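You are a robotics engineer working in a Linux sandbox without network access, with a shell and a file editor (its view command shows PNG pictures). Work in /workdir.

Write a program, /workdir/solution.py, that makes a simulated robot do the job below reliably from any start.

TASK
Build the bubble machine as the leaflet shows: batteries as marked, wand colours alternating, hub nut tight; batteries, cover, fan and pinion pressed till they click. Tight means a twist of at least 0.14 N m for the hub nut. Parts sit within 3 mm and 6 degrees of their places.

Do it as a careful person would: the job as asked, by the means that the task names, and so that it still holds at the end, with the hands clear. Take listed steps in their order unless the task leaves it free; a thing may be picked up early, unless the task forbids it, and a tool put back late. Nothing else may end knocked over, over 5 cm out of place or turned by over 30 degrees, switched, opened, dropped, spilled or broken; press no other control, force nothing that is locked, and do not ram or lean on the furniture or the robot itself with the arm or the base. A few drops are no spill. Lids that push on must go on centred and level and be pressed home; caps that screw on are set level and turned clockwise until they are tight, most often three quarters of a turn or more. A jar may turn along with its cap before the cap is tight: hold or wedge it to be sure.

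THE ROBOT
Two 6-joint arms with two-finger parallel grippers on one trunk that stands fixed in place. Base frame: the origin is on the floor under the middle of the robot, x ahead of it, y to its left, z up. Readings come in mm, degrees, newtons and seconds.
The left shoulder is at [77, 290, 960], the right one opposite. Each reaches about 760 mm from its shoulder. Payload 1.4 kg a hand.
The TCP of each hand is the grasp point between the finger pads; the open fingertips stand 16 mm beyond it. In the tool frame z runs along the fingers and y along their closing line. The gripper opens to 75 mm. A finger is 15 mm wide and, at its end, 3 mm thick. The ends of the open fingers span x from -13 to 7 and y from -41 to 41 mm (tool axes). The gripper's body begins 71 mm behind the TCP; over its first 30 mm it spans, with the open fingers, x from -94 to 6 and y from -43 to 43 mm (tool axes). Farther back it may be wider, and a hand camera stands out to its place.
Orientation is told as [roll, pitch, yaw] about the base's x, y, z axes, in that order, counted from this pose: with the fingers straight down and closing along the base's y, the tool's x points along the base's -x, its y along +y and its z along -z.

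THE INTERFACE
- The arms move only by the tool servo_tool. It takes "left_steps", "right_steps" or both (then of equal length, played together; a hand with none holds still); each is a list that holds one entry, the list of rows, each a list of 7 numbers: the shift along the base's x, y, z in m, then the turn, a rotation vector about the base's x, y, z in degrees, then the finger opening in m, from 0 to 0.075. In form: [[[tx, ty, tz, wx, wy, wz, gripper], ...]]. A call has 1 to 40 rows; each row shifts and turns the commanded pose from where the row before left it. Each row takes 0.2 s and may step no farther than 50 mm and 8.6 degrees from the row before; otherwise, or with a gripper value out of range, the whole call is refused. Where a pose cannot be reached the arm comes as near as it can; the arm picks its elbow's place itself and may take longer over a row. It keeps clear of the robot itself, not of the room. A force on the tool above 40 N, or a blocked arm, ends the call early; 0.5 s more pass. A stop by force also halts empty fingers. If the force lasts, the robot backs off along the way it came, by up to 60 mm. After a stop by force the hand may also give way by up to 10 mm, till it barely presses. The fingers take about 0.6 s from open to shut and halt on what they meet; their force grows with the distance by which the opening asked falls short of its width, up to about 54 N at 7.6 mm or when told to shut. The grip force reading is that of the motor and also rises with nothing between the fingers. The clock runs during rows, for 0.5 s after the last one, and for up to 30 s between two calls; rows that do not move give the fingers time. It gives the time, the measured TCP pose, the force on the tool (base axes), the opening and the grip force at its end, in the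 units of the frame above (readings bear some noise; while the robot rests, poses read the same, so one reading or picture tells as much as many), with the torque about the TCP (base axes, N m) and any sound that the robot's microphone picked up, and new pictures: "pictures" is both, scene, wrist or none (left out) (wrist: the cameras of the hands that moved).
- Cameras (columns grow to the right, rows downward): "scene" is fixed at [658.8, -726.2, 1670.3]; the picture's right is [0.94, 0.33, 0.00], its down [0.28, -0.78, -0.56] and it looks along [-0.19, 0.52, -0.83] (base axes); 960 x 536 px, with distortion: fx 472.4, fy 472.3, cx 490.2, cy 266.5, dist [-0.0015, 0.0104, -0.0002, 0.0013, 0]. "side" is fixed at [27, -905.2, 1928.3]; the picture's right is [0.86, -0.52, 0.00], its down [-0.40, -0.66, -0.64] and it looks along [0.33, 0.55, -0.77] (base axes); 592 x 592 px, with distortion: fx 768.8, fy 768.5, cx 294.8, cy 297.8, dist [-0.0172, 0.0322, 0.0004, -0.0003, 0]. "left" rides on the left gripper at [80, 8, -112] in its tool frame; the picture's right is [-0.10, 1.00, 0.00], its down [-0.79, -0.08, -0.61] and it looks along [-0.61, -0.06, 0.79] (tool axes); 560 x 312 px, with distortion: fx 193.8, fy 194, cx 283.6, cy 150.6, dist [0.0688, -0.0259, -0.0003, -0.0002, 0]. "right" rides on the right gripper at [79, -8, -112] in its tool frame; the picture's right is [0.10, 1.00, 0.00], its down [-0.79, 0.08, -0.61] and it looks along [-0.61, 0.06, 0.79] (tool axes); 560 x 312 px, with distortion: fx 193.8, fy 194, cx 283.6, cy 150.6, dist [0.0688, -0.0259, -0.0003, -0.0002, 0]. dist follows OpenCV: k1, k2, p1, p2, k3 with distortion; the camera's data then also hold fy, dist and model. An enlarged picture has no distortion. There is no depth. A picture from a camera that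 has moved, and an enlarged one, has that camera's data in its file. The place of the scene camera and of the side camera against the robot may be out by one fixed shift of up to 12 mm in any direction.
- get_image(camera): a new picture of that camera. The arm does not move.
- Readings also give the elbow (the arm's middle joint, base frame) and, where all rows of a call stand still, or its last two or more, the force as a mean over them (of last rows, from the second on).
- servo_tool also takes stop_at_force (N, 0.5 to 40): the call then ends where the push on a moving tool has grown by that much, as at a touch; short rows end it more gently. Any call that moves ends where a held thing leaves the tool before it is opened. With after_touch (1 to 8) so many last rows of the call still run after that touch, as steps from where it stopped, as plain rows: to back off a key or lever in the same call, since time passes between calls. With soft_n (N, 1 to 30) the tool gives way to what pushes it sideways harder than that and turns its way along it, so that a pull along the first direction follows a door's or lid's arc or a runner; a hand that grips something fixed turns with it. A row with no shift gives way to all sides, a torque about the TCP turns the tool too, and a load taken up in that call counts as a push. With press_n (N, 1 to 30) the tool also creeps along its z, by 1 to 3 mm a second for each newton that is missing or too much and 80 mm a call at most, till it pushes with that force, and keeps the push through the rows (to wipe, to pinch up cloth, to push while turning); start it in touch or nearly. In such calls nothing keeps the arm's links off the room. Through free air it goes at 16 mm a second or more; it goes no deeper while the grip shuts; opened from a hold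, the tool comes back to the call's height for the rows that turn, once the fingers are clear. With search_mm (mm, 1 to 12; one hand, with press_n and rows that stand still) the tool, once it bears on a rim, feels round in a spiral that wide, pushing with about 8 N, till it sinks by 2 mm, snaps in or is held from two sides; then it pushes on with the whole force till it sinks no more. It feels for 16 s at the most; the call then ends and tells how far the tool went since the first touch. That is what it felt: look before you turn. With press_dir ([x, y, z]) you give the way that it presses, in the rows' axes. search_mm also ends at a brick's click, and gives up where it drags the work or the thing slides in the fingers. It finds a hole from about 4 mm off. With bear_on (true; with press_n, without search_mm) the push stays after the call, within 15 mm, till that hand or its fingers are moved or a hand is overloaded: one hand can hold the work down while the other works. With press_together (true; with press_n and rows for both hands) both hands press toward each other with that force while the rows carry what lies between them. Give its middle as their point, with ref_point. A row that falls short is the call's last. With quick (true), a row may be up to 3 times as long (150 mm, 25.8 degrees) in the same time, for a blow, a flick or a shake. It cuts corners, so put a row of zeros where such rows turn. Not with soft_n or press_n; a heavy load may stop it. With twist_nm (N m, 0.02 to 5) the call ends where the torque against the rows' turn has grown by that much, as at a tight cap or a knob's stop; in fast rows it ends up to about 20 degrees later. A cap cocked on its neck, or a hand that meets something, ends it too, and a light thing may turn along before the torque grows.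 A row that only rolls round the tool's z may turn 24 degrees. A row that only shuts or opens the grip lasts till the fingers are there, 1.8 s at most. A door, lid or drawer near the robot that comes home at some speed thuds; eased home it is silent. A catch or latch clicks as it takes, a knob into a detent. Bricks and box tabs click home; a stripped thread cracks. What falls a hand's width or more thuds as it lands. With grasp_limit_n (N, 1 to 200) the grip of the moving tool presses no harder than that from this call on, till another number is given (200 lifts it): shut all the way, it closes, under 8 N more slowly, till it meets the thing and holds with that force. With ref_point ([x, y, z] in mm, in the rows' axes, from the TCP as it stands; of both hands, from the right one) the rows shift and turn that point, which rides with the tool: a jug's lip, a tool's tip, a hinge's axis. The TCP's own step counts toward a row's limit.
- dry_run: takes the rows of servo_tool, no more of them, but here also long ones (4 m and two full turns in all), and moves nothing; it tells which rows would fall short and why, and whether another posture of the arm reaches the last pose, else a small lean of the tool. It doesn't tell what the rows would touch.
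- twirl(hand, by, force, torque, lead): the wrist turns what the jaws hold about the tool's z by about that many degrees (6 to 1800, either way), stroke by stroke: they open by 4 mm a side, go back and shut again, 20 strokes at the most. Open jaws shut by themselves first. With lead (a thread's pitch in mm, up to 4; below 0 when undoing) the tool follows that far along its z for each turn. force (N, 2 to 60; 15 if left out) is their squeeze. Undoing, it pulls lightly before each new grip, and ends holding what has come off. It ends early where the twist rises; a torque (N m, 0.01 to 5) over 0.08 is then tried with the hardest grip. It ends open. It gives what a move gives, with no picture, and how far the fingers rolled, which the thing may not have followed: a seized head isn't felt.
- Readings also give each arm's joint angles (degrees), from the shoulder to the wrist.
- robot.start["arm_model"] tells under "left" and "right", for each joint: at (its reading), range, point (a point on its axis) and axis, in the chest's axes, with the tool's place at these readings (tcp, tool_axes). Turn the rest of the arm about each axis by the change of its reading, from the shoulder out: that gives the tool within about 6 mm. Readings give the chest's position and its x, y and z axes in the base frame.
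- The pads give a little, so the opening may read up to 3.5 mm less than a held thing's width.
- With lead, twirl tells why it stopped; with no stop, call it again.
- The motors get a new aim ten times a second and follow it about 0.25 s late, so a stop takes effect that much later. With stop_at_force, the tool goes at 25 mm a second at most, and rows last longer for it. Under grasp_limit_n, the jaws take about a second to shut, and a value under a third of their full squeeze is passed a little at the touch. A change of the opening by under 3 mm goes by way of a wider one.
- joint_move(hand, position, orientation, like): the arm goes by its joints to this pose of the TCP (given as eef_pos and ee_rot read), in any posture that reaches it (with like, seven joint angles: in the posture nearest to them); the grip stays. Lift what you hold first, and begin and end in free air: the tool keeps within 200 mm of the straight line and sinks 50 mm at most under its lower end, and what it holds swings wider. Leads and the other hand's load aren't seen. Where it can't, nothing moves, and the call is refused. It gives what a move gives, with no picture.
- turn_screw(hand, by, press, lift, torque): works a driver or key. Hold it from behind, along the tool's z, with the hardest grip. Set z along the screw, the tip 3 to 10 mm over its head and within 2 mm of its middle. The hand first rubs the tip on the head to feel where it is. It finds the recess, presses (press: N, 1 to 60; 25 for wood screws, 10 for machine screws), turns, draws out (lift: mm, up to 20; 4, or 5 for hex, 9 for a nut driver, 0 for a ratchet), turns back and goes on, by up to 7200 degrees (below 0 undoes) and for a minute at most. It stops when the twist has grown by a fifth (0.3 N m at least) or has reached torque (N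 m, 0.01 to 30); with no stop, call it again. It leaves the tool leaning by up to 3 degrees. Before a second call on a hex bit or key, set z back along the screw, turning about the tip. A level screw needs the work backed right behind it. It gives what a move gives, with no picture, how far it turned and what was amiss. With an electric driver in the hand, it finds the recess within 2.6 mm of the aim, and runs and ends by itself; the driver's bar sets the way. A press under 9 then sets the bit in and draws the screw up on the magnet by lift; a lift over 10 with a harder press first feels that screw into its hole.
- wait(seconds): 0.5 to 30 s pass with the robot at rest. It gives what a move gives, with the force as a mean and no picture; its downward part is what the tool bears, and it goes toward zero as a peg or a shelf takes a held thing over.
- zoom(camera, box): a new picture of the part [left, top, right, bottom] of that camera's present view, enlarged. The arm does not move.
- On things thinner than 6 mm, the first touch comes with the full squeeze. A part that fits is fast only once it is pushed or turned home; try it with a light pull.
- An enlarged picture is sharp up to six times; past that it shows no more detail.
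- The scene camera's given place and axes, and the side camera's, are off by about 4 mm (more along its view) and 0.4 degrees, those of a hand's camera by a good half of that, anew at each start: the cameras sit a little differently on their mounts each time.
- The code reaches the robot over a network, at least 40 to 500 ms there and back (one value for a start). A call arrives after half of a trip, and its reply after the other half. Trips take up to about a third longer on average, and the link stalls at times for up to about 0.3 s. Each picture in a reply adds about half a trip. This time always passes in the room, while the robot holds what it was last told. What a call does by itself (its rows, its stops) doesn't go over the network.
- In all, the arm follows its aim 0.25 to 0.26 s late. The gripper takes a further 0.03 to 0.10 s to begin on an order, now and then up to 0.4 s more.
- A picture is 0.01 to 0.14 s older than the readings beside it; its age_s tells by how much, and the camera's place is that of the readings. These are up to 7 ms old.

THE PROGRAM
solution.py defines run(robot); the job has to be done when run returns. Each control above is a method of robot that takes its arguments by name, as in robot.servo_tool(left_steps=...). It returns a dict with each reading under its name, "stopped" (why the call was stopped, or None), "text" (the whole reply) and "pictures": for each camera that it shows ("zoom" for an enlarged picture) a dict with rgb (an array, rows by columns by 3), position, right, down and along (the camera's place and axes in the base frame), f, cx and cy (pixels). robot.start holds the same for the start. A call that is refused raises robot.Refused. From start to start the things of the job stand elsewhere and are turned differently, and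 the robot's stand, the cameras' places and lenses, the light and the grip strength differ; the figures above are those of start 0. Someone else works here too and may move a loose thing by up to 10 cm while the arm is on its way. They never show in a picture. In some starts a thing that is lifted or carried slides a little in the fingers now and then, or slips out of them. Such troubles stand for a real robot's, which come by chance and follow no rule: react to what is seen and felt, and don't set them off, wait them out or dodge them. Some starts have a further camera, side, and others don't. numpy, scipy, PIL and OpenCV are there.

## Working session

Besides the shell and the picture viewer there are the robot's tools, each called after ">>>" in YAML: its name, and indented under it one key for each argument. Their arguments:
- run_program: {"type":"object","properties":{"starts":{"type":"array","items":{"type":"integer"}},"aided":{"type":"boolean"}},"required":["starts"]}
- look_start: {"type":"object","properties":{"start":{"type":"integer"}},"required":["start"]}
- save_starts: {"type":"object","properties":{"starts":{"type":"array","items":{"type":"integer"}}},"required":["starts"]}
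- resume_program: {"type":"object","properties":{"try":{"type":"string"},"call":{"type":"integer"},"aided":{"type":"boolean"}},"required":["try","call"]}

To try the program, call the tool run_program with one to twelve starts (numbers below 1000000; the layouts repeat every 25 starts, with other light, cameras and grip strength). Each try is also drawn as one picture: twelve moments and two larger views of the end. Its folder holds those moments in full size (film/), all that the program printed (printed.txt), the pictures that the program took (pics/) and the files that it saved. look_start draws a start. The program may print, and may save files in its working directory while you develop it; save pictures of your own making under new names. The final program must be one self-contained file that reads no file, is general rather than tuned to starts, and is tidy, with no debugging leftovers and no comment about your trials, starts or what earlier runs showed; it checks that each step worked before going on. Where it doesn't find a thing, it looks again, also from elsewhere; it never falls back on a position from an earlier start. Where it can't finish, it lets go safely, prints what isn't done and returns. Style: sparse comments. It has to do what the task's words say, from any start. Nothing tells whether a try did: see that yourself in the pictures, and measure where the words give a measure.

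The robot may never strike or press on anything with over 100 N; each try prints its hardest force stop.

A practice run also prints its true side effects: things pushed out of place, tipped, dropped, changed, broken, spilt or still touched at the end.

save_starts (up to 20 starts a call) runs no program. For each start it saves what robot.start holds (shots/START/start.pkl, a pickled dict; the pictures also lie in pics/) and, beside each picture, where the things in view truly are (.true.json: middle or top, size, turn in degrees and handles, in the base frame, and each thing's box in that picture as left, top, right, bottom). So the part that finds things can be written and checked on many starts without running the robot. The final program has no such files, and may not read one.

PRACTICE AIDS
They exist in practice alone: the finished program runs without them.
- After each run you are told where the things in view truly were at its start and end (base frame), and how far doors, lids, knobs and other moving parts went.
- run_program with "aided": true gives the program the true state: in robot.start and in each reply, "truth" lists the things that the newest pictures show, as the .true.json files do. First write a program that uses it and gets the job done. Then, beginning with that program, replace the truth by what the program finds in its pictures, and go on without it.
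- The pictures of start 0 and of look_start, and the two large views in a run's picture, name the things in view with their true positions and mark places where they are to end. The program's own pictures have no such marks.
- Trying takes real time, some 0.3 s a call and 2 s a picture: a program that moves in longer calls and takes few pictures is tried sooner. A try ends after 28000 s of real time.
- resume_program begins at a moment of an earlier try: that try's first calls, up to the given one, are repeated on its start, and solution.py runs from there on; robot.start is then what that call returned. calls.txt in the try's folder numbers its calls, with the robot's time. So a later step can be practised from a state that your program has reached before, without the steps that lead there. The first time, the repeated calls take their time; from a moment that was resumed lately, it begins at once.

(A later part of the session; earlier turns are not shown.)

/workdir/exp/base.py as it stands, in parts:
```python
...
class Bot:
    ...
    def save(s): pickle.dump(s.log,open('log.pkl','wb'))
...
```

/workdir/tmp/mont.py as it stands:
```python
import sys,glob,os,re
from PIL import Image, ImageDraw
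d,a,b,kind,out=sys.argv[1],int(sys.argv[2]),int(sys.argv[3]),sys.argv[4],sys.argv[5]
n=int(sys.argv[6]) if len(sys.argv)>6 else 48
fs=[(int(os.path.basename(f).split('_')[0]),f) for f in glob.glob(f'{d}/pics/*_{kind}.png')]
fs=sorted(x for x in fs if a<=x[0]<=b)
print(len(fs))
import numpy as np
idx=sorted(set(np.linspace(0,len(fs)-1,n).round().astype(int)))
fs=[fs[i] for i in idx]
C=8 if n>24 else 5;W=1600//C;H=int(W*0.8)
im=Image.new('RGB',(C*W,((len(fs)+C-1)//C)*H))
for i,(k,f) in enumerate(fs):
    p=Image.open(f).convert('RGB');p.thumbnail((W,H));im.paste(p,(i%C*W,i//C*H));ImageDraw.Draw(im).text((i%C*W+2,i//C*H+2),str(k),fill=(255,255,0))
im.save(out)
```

View /workdir/tmp/sb0.png

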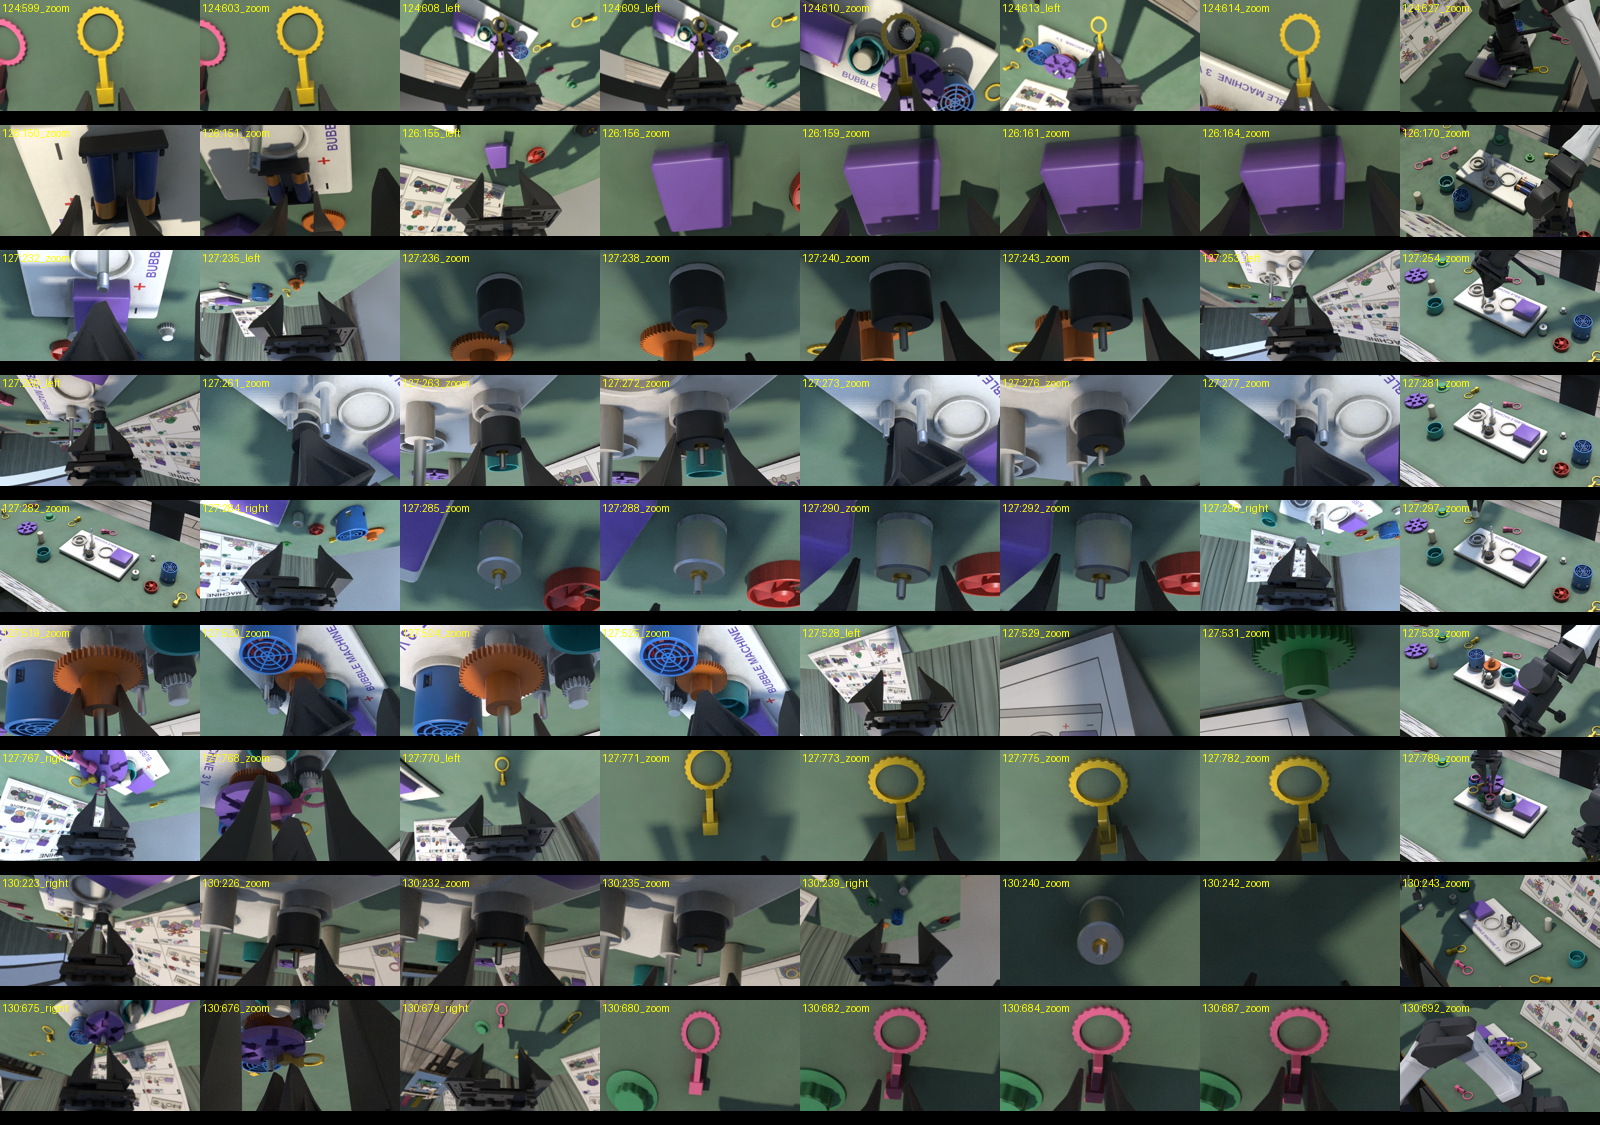

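View /workdir/tmp/sb1.png

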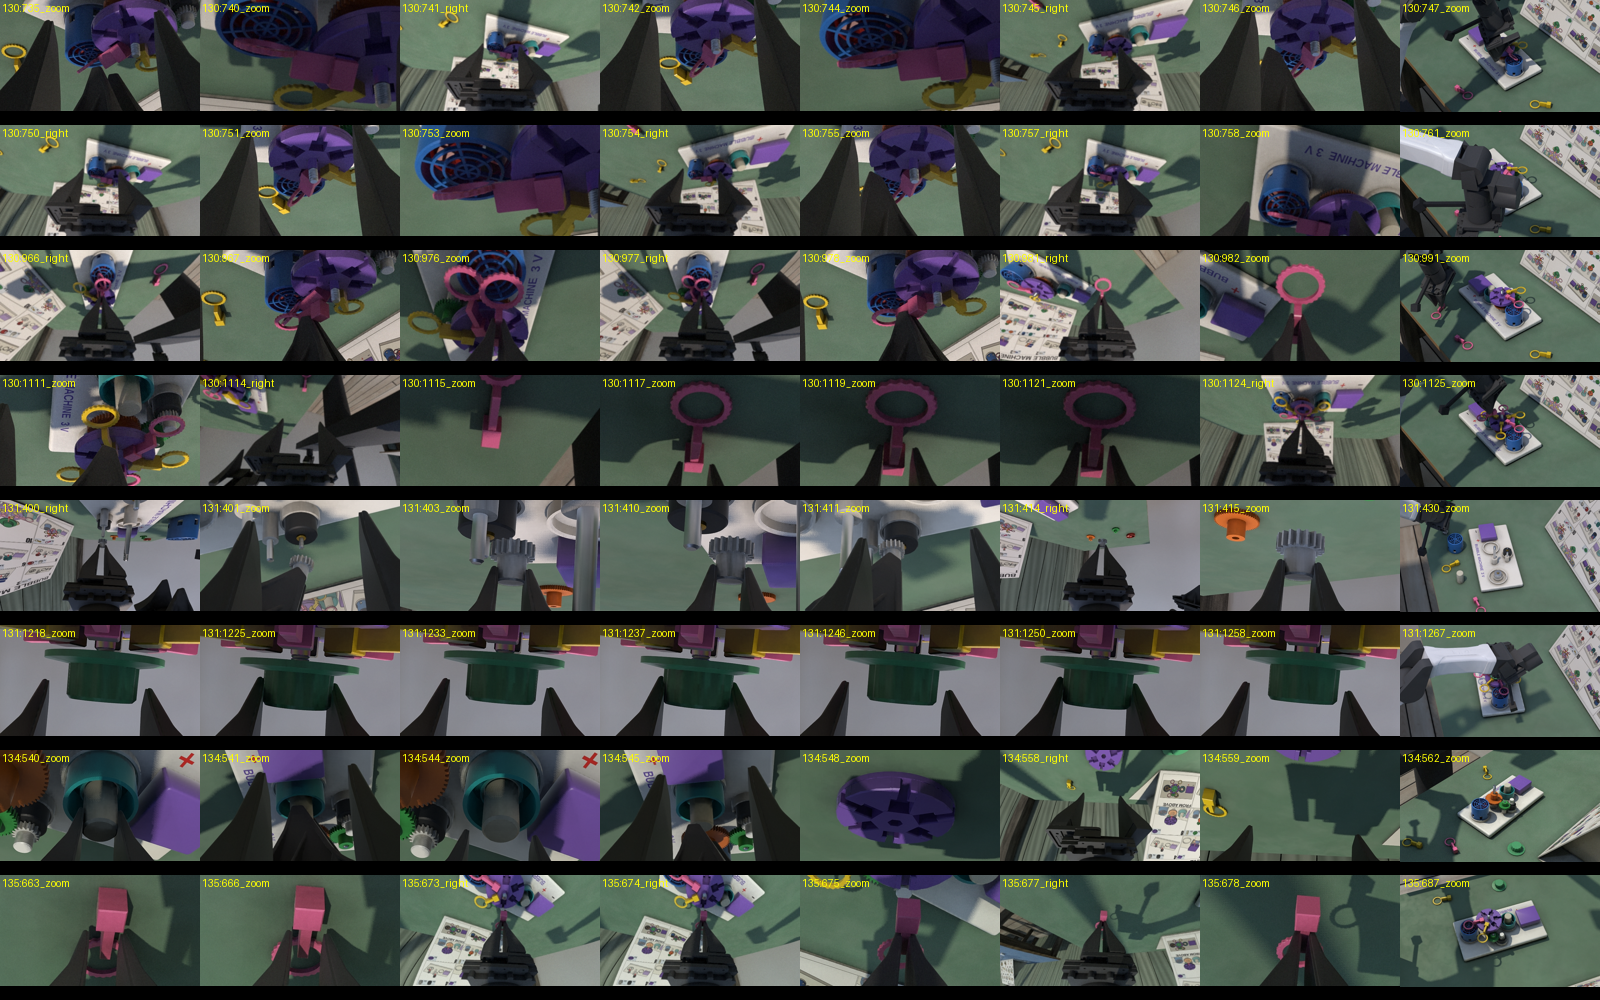

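```bash
cd /workdir && python - <<'E'
from PIL import Image, ImageDraw
import glob,os
def pics(s,a,b): return [f for k,f in sorted((int(os.path.basename(f).split('_')[0]),f) for f in glob.glob(f'runs/036_start{s}/pics/*.png')) if a<=k<=b]
fs=[f'runs/036_start130/pics/{k}_zoom.png' for k in (744,751,753,995)]+pics(126,164,200)[:12]
W,H=400,240
im=Image.new('RGB',(4*W,4*H))
for i,f in enumerate(fs):
    p=Image.open(f).convert('RGB');p.thumbnail((W,H));im.paste(p,(i%4*W,i//4*H));ImageDraw.Draw(im).text((i%4*W+2,i//4*H+2),f[14:],fill=(255,255,0))
im.save('tmp/x.png')
E
sed -n 120,140p runs/036_start126/calls.txt | tr '\n' ';'
```

```text
120 205.4 s servo_tool;121 206.9 s servo_tool;122 208.4 s servo_tool;123 209.9 s servo_tool;124 211.3 s servo_tool;125 211.7 s zoom;126 212.3 s zoom;127 214.5 s servo_tool;128 221.2 s servo_tool;129 221.5 s get_image;130 222.3 s zoom;131 224.8 s servo_tool;132 225.2 s zoom;133 226.9 s servo_tool;134 227.3 s zoom;135 228.8 s servo_tool;136 230.1 s servo_tool;137 230.4 s zoom;138 231.9 s servo_tool;139 234.2 s servo_tool;140 235.7 s servo_tool;
```

View /workdir/tmp/x.png

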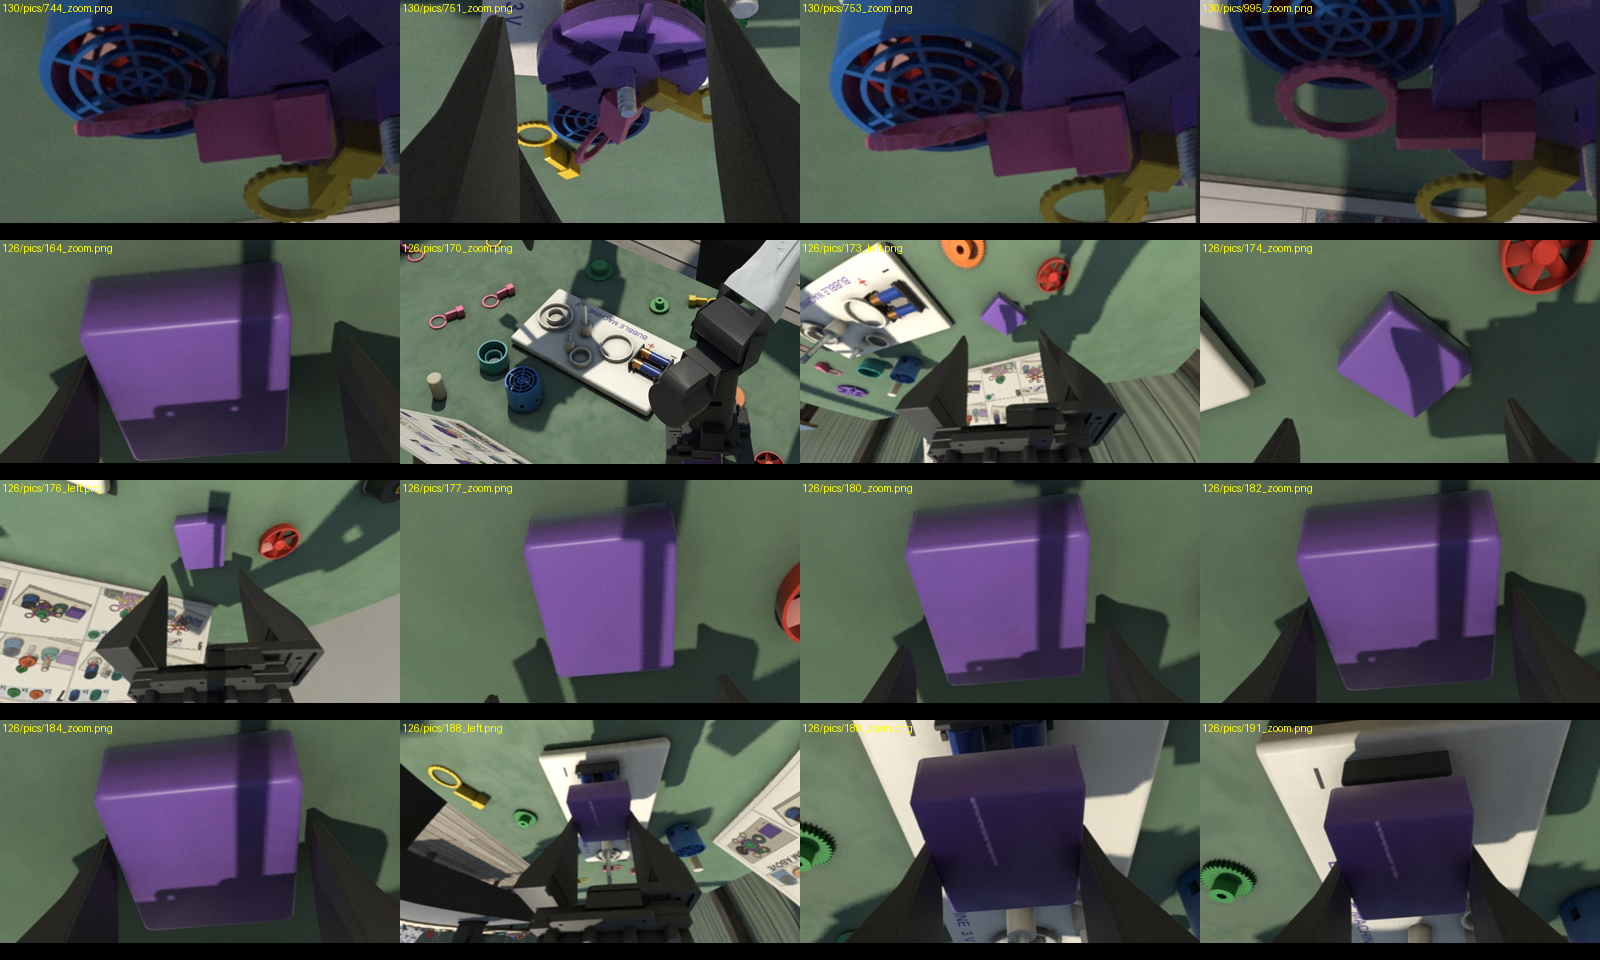

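```bash
cd /workdir && cp solution.py tmp/final_036.py && cat mk.sh mkr.sh; ls src; sed -n 1754,2004p solution.py
```

```text
#!/bin/bash
# usage: mk.sh [experiment file]
cd /workdir; cat src/[a-z]_*.py $1 > solution.py; python -c "import solution" 
#!/bin/bash
# usage: mkr.sh experiment run checkpoint
cd /workdir; cat src/[a-z]_*.py $1 > solution.py
python - <<P >> solution.py
import pickle,base64,zlib
L=pickle.load(open('/workdir/runs/$2/log.pkl','rb'))
print("STATE=zlib.decompress(base64.b64decode(%r))"%base64.b64encode(zlib.compress(L['states'][$3])))
print("FIRST=$3")
P
python -c "import solution"
a_geom.py
b_shape.py
c_parts.py
d_vision.py
e_find.py
f_arm.py
g_plan.py
h_bench.py
i_build.py
z_dev.py
    def measure(self, arm, thing, doubt):
        """Corrects a loose thing's pose by a close look."""
        kind = thing.kind
        view = arm.look(carry(thing.T, kind.points), 3 + 2 * doubt)
        others = [each.body for each in self.around(thing, 130) if each is not thing]
        if len(outline(view, [thing.body], others)[0]) < 60:
            return
        frame = shift(*thing.middle)
        spin = 4 * (len(kind.yaws(thing.T, 30)) > 1)
        fit = Fit([view], [thing.body], frame, [doubt, doubt, min(doubt, 2.5), 0.4, 0.4, spin], others)
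        scale = view.scale(thing.middle)
        fit.search(2 * doubt * scale, keep=2, cell=max(scale / 2, 1))
        if kind.teeth:
            fit = Fit([view], [(kind.detail, fit.placed()[0][1])], fit.placed()[0][1], [1, 1, 1, 0.4, 0.4, 20], others)
            fit.search(scale, spins(kind.phases), 3, widths=(0.5, 0.3, 0.2))
        elif kind.detail is not kind.shape:
            fit.bodies = [(kind.detail, thing.T)]
            fit.refine((0.5, 0.3))
        if fit.score < 0.3:
            self.loose.remove(thing)
            self.ghosts.append(thing)
            raise Setback("it is not where it was")
        seen = fit.placed()[0][1]
        change = gap(thing.T @ shift(*kind.middle), seen @ shift(*kind.middle))
        thing.T = moved(thing.T @ shift(*kind.middle), change * (1, 1, 0, 0, 0, 1)) @ shift(*-kind.middle)
        arm.assume(thing.T @ inv(seen) @ arm.pose())
        view.T = arm.pose() @ arm.mount
        if turn_right_way(view, thing) or turn_over(view, thing, fit.score):
            raise Setback("it lies the other way round")

    def pick(self, thing, move):
        """Grips a thing; gives the pose that it is to be brought to."""
        arm, kind, grip = move.arm, thing.kind, move.grip
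        planned, before, stretched = thing.T, self.around(thing, 90), move.stretched
        top = carry(thing.T, kind.points)[:, 2].max() - carry(move.take, TIP)[:, 2].min()
        self.travel(arm, shift(z=top + 22) @ move.take, False, 75.0)
        view = arm.look()
        self.locate(arm, [view], self.around(thing, 200), 4)
        self.review(view)
        if set(self.around(thing, 90)) != set(before):
            raise Setback("something has been moved")
        arm.opening = min(grip.width + 2 * grip.room, 75)
        for height, doubt in ((top + 6, 4), (3, 2), (0, 1), (0, 1)):
            self.measure(arm, thing, doubt)
            take = kind.nearest(thing.T, planned) @ inv(planned) @ move.take
            if arm.solve(take)[2] < STRETCHED - 7 and not stretched:
                raise Setback("it lies farther off than it seemed")
            for k in range(1 if height else 6):
                miss = carry(take, PAD) - carry(arm.pose(), PAD)
                if norm(miss) < 1.2 + 0.15 * k:
                    break
                arm.go(shift(z=height) @ take, pace=9, rest=1)
            if height == k == 0:
                break
        if norm(carry(take, PAD) - carry(arm.pose(), PAD)) > 4:
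            raise Setback("the hand does not get to it")
        hold = inv(arm.pose()) @ thing.T
        arm.grip(0, grasp_limit_n=30)
        self.loose.remove(thing)
        if abs(arm.width - grip.width + 1) > 2.5:
            kind.shun(grip)
            raise Setback("the grip missed")
        ideal = inv(take) @ thing.T
        off = gap(shift(*PAD), hold @ inv(ideal) @ shift(*PAD))
        arm.load = Thing(kind, moved(shift(*PAD), off * (1, 0, 1, 0, 1, 0)) @ shift(*-PAD) @ ideal)
        return move.give @ ideal

    def drag(self, thing, moves):
        """Pulls a thing nearer with a fingertip if these moves hardly reach it; tells whether it did."""
        tries = sum(norm(place - thing.middle) < 12 for place in self.dragged)
        if moves and (tries > 1 or not moves[0].stretched):
            return False
        brow = thing.height * np.array([0.4, 0, 0.88])
        touches = thing.kind.touches[:1] if moves else np.roll(thing.kind.touches or [brow], -tries, 0)
        way = plan_drag(thing, touches, self.arms, self.besides(thing))
        if not way and not moves:
            self.loose.remove(thing)
            raise Setback("it is out of reach")
        if way:
            self.dragged += (thing.middle,)
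            self.pull(thing, *way)
        return bool(way)

    def pull(self, thing, arm, T, end):
        planned, tip = thing.T, TIP.mean(0)
        self.travel(arm, tool(thing.middle + 60 * UP, heading(thing.middle - SHOULDER[arm.hand]), 45), opening=75.0)
        self.measure(arm, thing, 5)
        T, end = thing.T @ inv(planned) @ np.array([T, end])
        self.travel(arm, shift(z=14) @ T, opening=0.0)
        arm.go(shift(z=-2) @ T, tip, 4)
        arm.push(tip, 5, [arm.q], 30)
        self.loose.remove(thing)
        arm.push(tip, 5, arm.line(arm.pose(), moved(arm.pose(), gap(T, end)), 4), 30)
        arm.go(shift(z=20) @ arm.pose(), pace=5)

    def gauge_load(self, arm, views, doubt):
        """Measures the part's place in the hand, where it may have slid."""
        frame = arm.pose() @ shift(*PAD)
        fit = Fit(views, [(arm.load.kind.detail, arm.held().T)], frame, [doubt, 0.3, doubt, 0.7, 2 * doubt, 0.7],
                  [thing.body for thing in self.fitted])
        fit.refine(FINE)
        if fit.score < max(0.75 * arm.load.score, 0.3):
            slid = Fit(views, fit.bodies, frame, [7, 0.3, 7, 0.7, 10, 0.7], fit.blockers)
            starts = [np.r_[depth * arm.mount[:3, 2] * (1, 0, 1), 0, tilt, 0]
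                      for depth in (-6, 0, 6) for tilt in range(-21, 22, 7)]
            scale = views[0].scale(pos(frame))
            slid.search(10 * scale, starts, 4, max(scale / 2, 1), (3, 2, 1.3, 0.8, 0.5, 0.35, 0.25))
            better = slid.score > max(1.25 * fit.score, fit.score + 0.1, 0.28)
            if better and arm.between_pads(Thing(arm.load.kind, slid.placed()[0][1])):
                fit = slid
        arm.load.T, arm.load.score = inv(arm.pose()) @ fit.placed()[0][1], fit.score

    def sight(self, arm, points, watcher, doubt):
        """Close views of these points, with the hands' places measured over the machine."""
        views = [arm.look(points, 12)]
        if doubt > 1 or self.wheel:
            views.append(arm.look())
        fit = self.locate_over_machine(arm, views[::-1], doubt)
        if doubt > 1:
            if fit.score < 0.25:
                raise Setback("the machine is not where it was")
            T = arm.pose()
            arm.learn(T, 4 * inv(fit.information))
            arm.assume(T)
        views = views[:1]
        if watcher:
            view = watcher.look(points, 25)
            arm.mask_hand(view)
            if self.locate(watcher, [view], self.fitted, doubt).score > 0.3:
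                views.append(view)
        return views

    def aim(self, arm, parent, place, watcher, doubt):
        """Measures the held part and what it goes on; gives its seat."""
        points = np.vstack([carry(T, arm.load.kind.points) for T in (arm.held().T, parent.T @ place)])
        views = self.sight(arm, points, watcher, doubt)
        self.gauge_load(arm, views, doubt)
        if parent.kind is BASE:
            return parent.T @ place
        play = np.array([0.6, 0.6, 0, 0, 0, 1.5 * bool(parent.kind.period)])
        fit = Fit(views, [parent.body], parent.T, play / 2, [each.body for each in self.besides(parent) + [arm.held()]])
        fit.refine(FINE)
        return parent.T @ motion(np.clip(fit.d, -play, play)) @ place

    def lower(self, arm, goal, aside=None):
        """Lowers the part step by step onto the table or, touching down aside, into its seat; gives its height."""
        kind, point, T = arm.load.kind, pos(arm.load.T), goal @ inv(arm.load.T)
        seating, outward = aside is not None, rz(arm.q[0])[:3, 0]
        off, level = pos(arm.held().T) - pos(goal), 0
        for _ in range(40):
            inside = off[2] < min(kind.entry - 4, 8 if kind.clicks else np.inf)
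            step, force = EFFORTS[level]
            if force > seating * (6 if not inside or off @ outward > 1.8 else 25 if kind.clicks else 10):
                break
            step = 7 if seating and inside and not force else step
            target = shift(*max(off[2] - step, -3) * UP + (aside if seating and not inside else 0)) @ T
            try:
                if force:
                    arm.push(point, force, [arm.solve(target)])
                else:
                    arm.go(target, point, 4)
            except Setback:
                if not arm.load:
                    raise
                break
            before, off = off, pos(arm.held().T) - pos(goal)
            if force == 25 or ("snap" in arm.heard if seating and kind.clicks else off[2] < 1.2 and force > 5):
                break
            if off[2] < 1.2 and seating:
                level = max(level + 1, 3)
            elif before[2] - off[2] < max(0.8, step / 5) or force and off[2] < 8:
                level = max(level + 1, 2 * (seating and inside))
            elif before[2] - off[2] > 3 or not force:
                level = 0
        arm.relax()
        return off[2]

    def insert(self, arm, parent, place):
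        """Brings the held part to its place on the parent and keeps hold of it; gives the arm that watches."""
        kind = arm.load.kind
        self.travel(arm, shift(z=kind.entry + 20) @ parent.T @ place @ inv(arm.load.T), land=False)
        self.follow_base(arm)
        self.gauge_load(arm, [arm.look(carry(arm.held().T, kind.points), 12)], 2)
        place = inv(parent.T) @ best_pose(arm, [parent.T @ place], self.things, True)
        self.travel(arm, shift(z=kind.entry + 10) @ parent.T @ place @ inv(arm.load.T))
        watcher = self.watch(arm, arm.held())
        arm.heard, self.offered = "", True
        for attempt, touchdown in enumerate(TOUCHDOWNS):
            if attempt in (2, 5):
                arm.load.score = 1.0  # calls for a wide search of its place in the hand
            goal = self.aim(arm, parent, place, watcher, 1 if attempt else 3)
            if norm((carry(goal, kind.middle) - arm.held().middle)[:2]) > 20:
                raise Setback("its seat has moved")
            if kind.clicks and attempt > 1 and arm.held().T[2, 3] < goal[2, 3] + 3:
                self.release(arm, arm.held())
                raise Impasse("it is stuck and has not clicked")
            aside = carry(rz(arm.q[0]), (*touchdown, 0))
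            arm.go(shift(*aside + (kind.entry + 5) * UP) @ goal @ inv(arm.load.T), pos(arm.load.T), 4, 1)
            if attempt == 0:
                goal = self.aim(arm, parent, place, None, 0.7)
            height = self.lower(arm, goal, aside)
            self.clicked = "snap" in arm.heard
            if kind.clicks and self.clicked:
                return watcher
            if height < 3 and not kind.clicks:
                goal = self.aim(arm, parent, place, watcher, 1)
                if arm.held().T[2, 3] - goal[2, 3] < min(3, kind.entry / 2):
                    return watcher
            arm.go(shift(z=kind.entry + 8) @ goal @ inv(arm.load.T), pos(arm.load.T), 4, 1)
        raise Setback("it does not go in")

    def release(self, arm, thing):
        """Lets a thing go, opening as wide as its neighbours allow, and lifts the fingers clear of it."""
        arm.load, self.hint, T = None, thing.middle, arm.pose()

        def gaps(wider):
            return clearance(carry(T, hand_points(arm.width + wider)), self.besides(thing))

        least = np.minimum(gaps(0) - 0.3, 2)
        arm.grip(arm.width + next((wider for wider in (14, 11, 9, 7) if (gaps(wider) > least).all()), 5))
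        top = carry(thing.T, thing.kind.points)[:, 2].max() - carry(T, TIP)[:, 2].min()
        arm.go(shift(z=max(top, 0) + 8) @ T, pace=6)
        return thing

    def confirm(self, arm, watcher, thing, place, sides, leeway=1.0):
        """Looks, if need be from further sides, whether a part sits in its place; if so it joins the machine."""
        kind, stray = thing.kind, None
        for side in sides:
            if side is not None:
                yaw = heading(thing.middle - SHOULDER[arm.hand]) + side * np.sign(SHOULDER[arm.hand][1])
                self.travel(arm, arm.facing(thing.middle, yaw, 18, 200), opening=75.0)
                watcher = self.watch(arm, thing)
            try:
                views = self.sight(arm, carry(thing.T, kind.points), watcher, 1 if side is None else 3)
            except Setback:
                continue
            seat = kind.nearest(thing.parent.T @ place, thing.T)
            level, free = (Fit(views, [(kind.detail, seat)], seat, sigma, [each.body for each in self.fitted])
                           for sigma in ([1, 1, 0, 0, 0, 3 + max(kind.phases)], [4, 4, 4, 6, 6, 20]))
            level.best_of(spins(kind.phases), (1.5, *FINE))
            free.best_of([level.d + (0, 0, z, 0, 0, 0) for z in (0, 4, 8)], (2.5, 1.5, *FINE))
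            best = level if level.score > 0.75 * free.score else free
            placed = best.score > 0.25 and norm(best.d[:3]) < 2.5 * leeway and norm(best.d[3:5]) < 4.5 * leeway
            if placed and (self.clicked or not kind.clicks):
                thing.T = seat @ rz(level.d[5] * (len(kind.phases) > 1))
                self.fitted.append(thing)
                return True
            if free.score > 0.35:
                stray = Thing(kind, free.placed()[0][1])
        if stray:
            self.loose.append(stray)
```

```bash
cd /workdir && python tmp/mont.py runs/036_start130 684 746 zoom tmp/m130.png 24
```

```text
20
```

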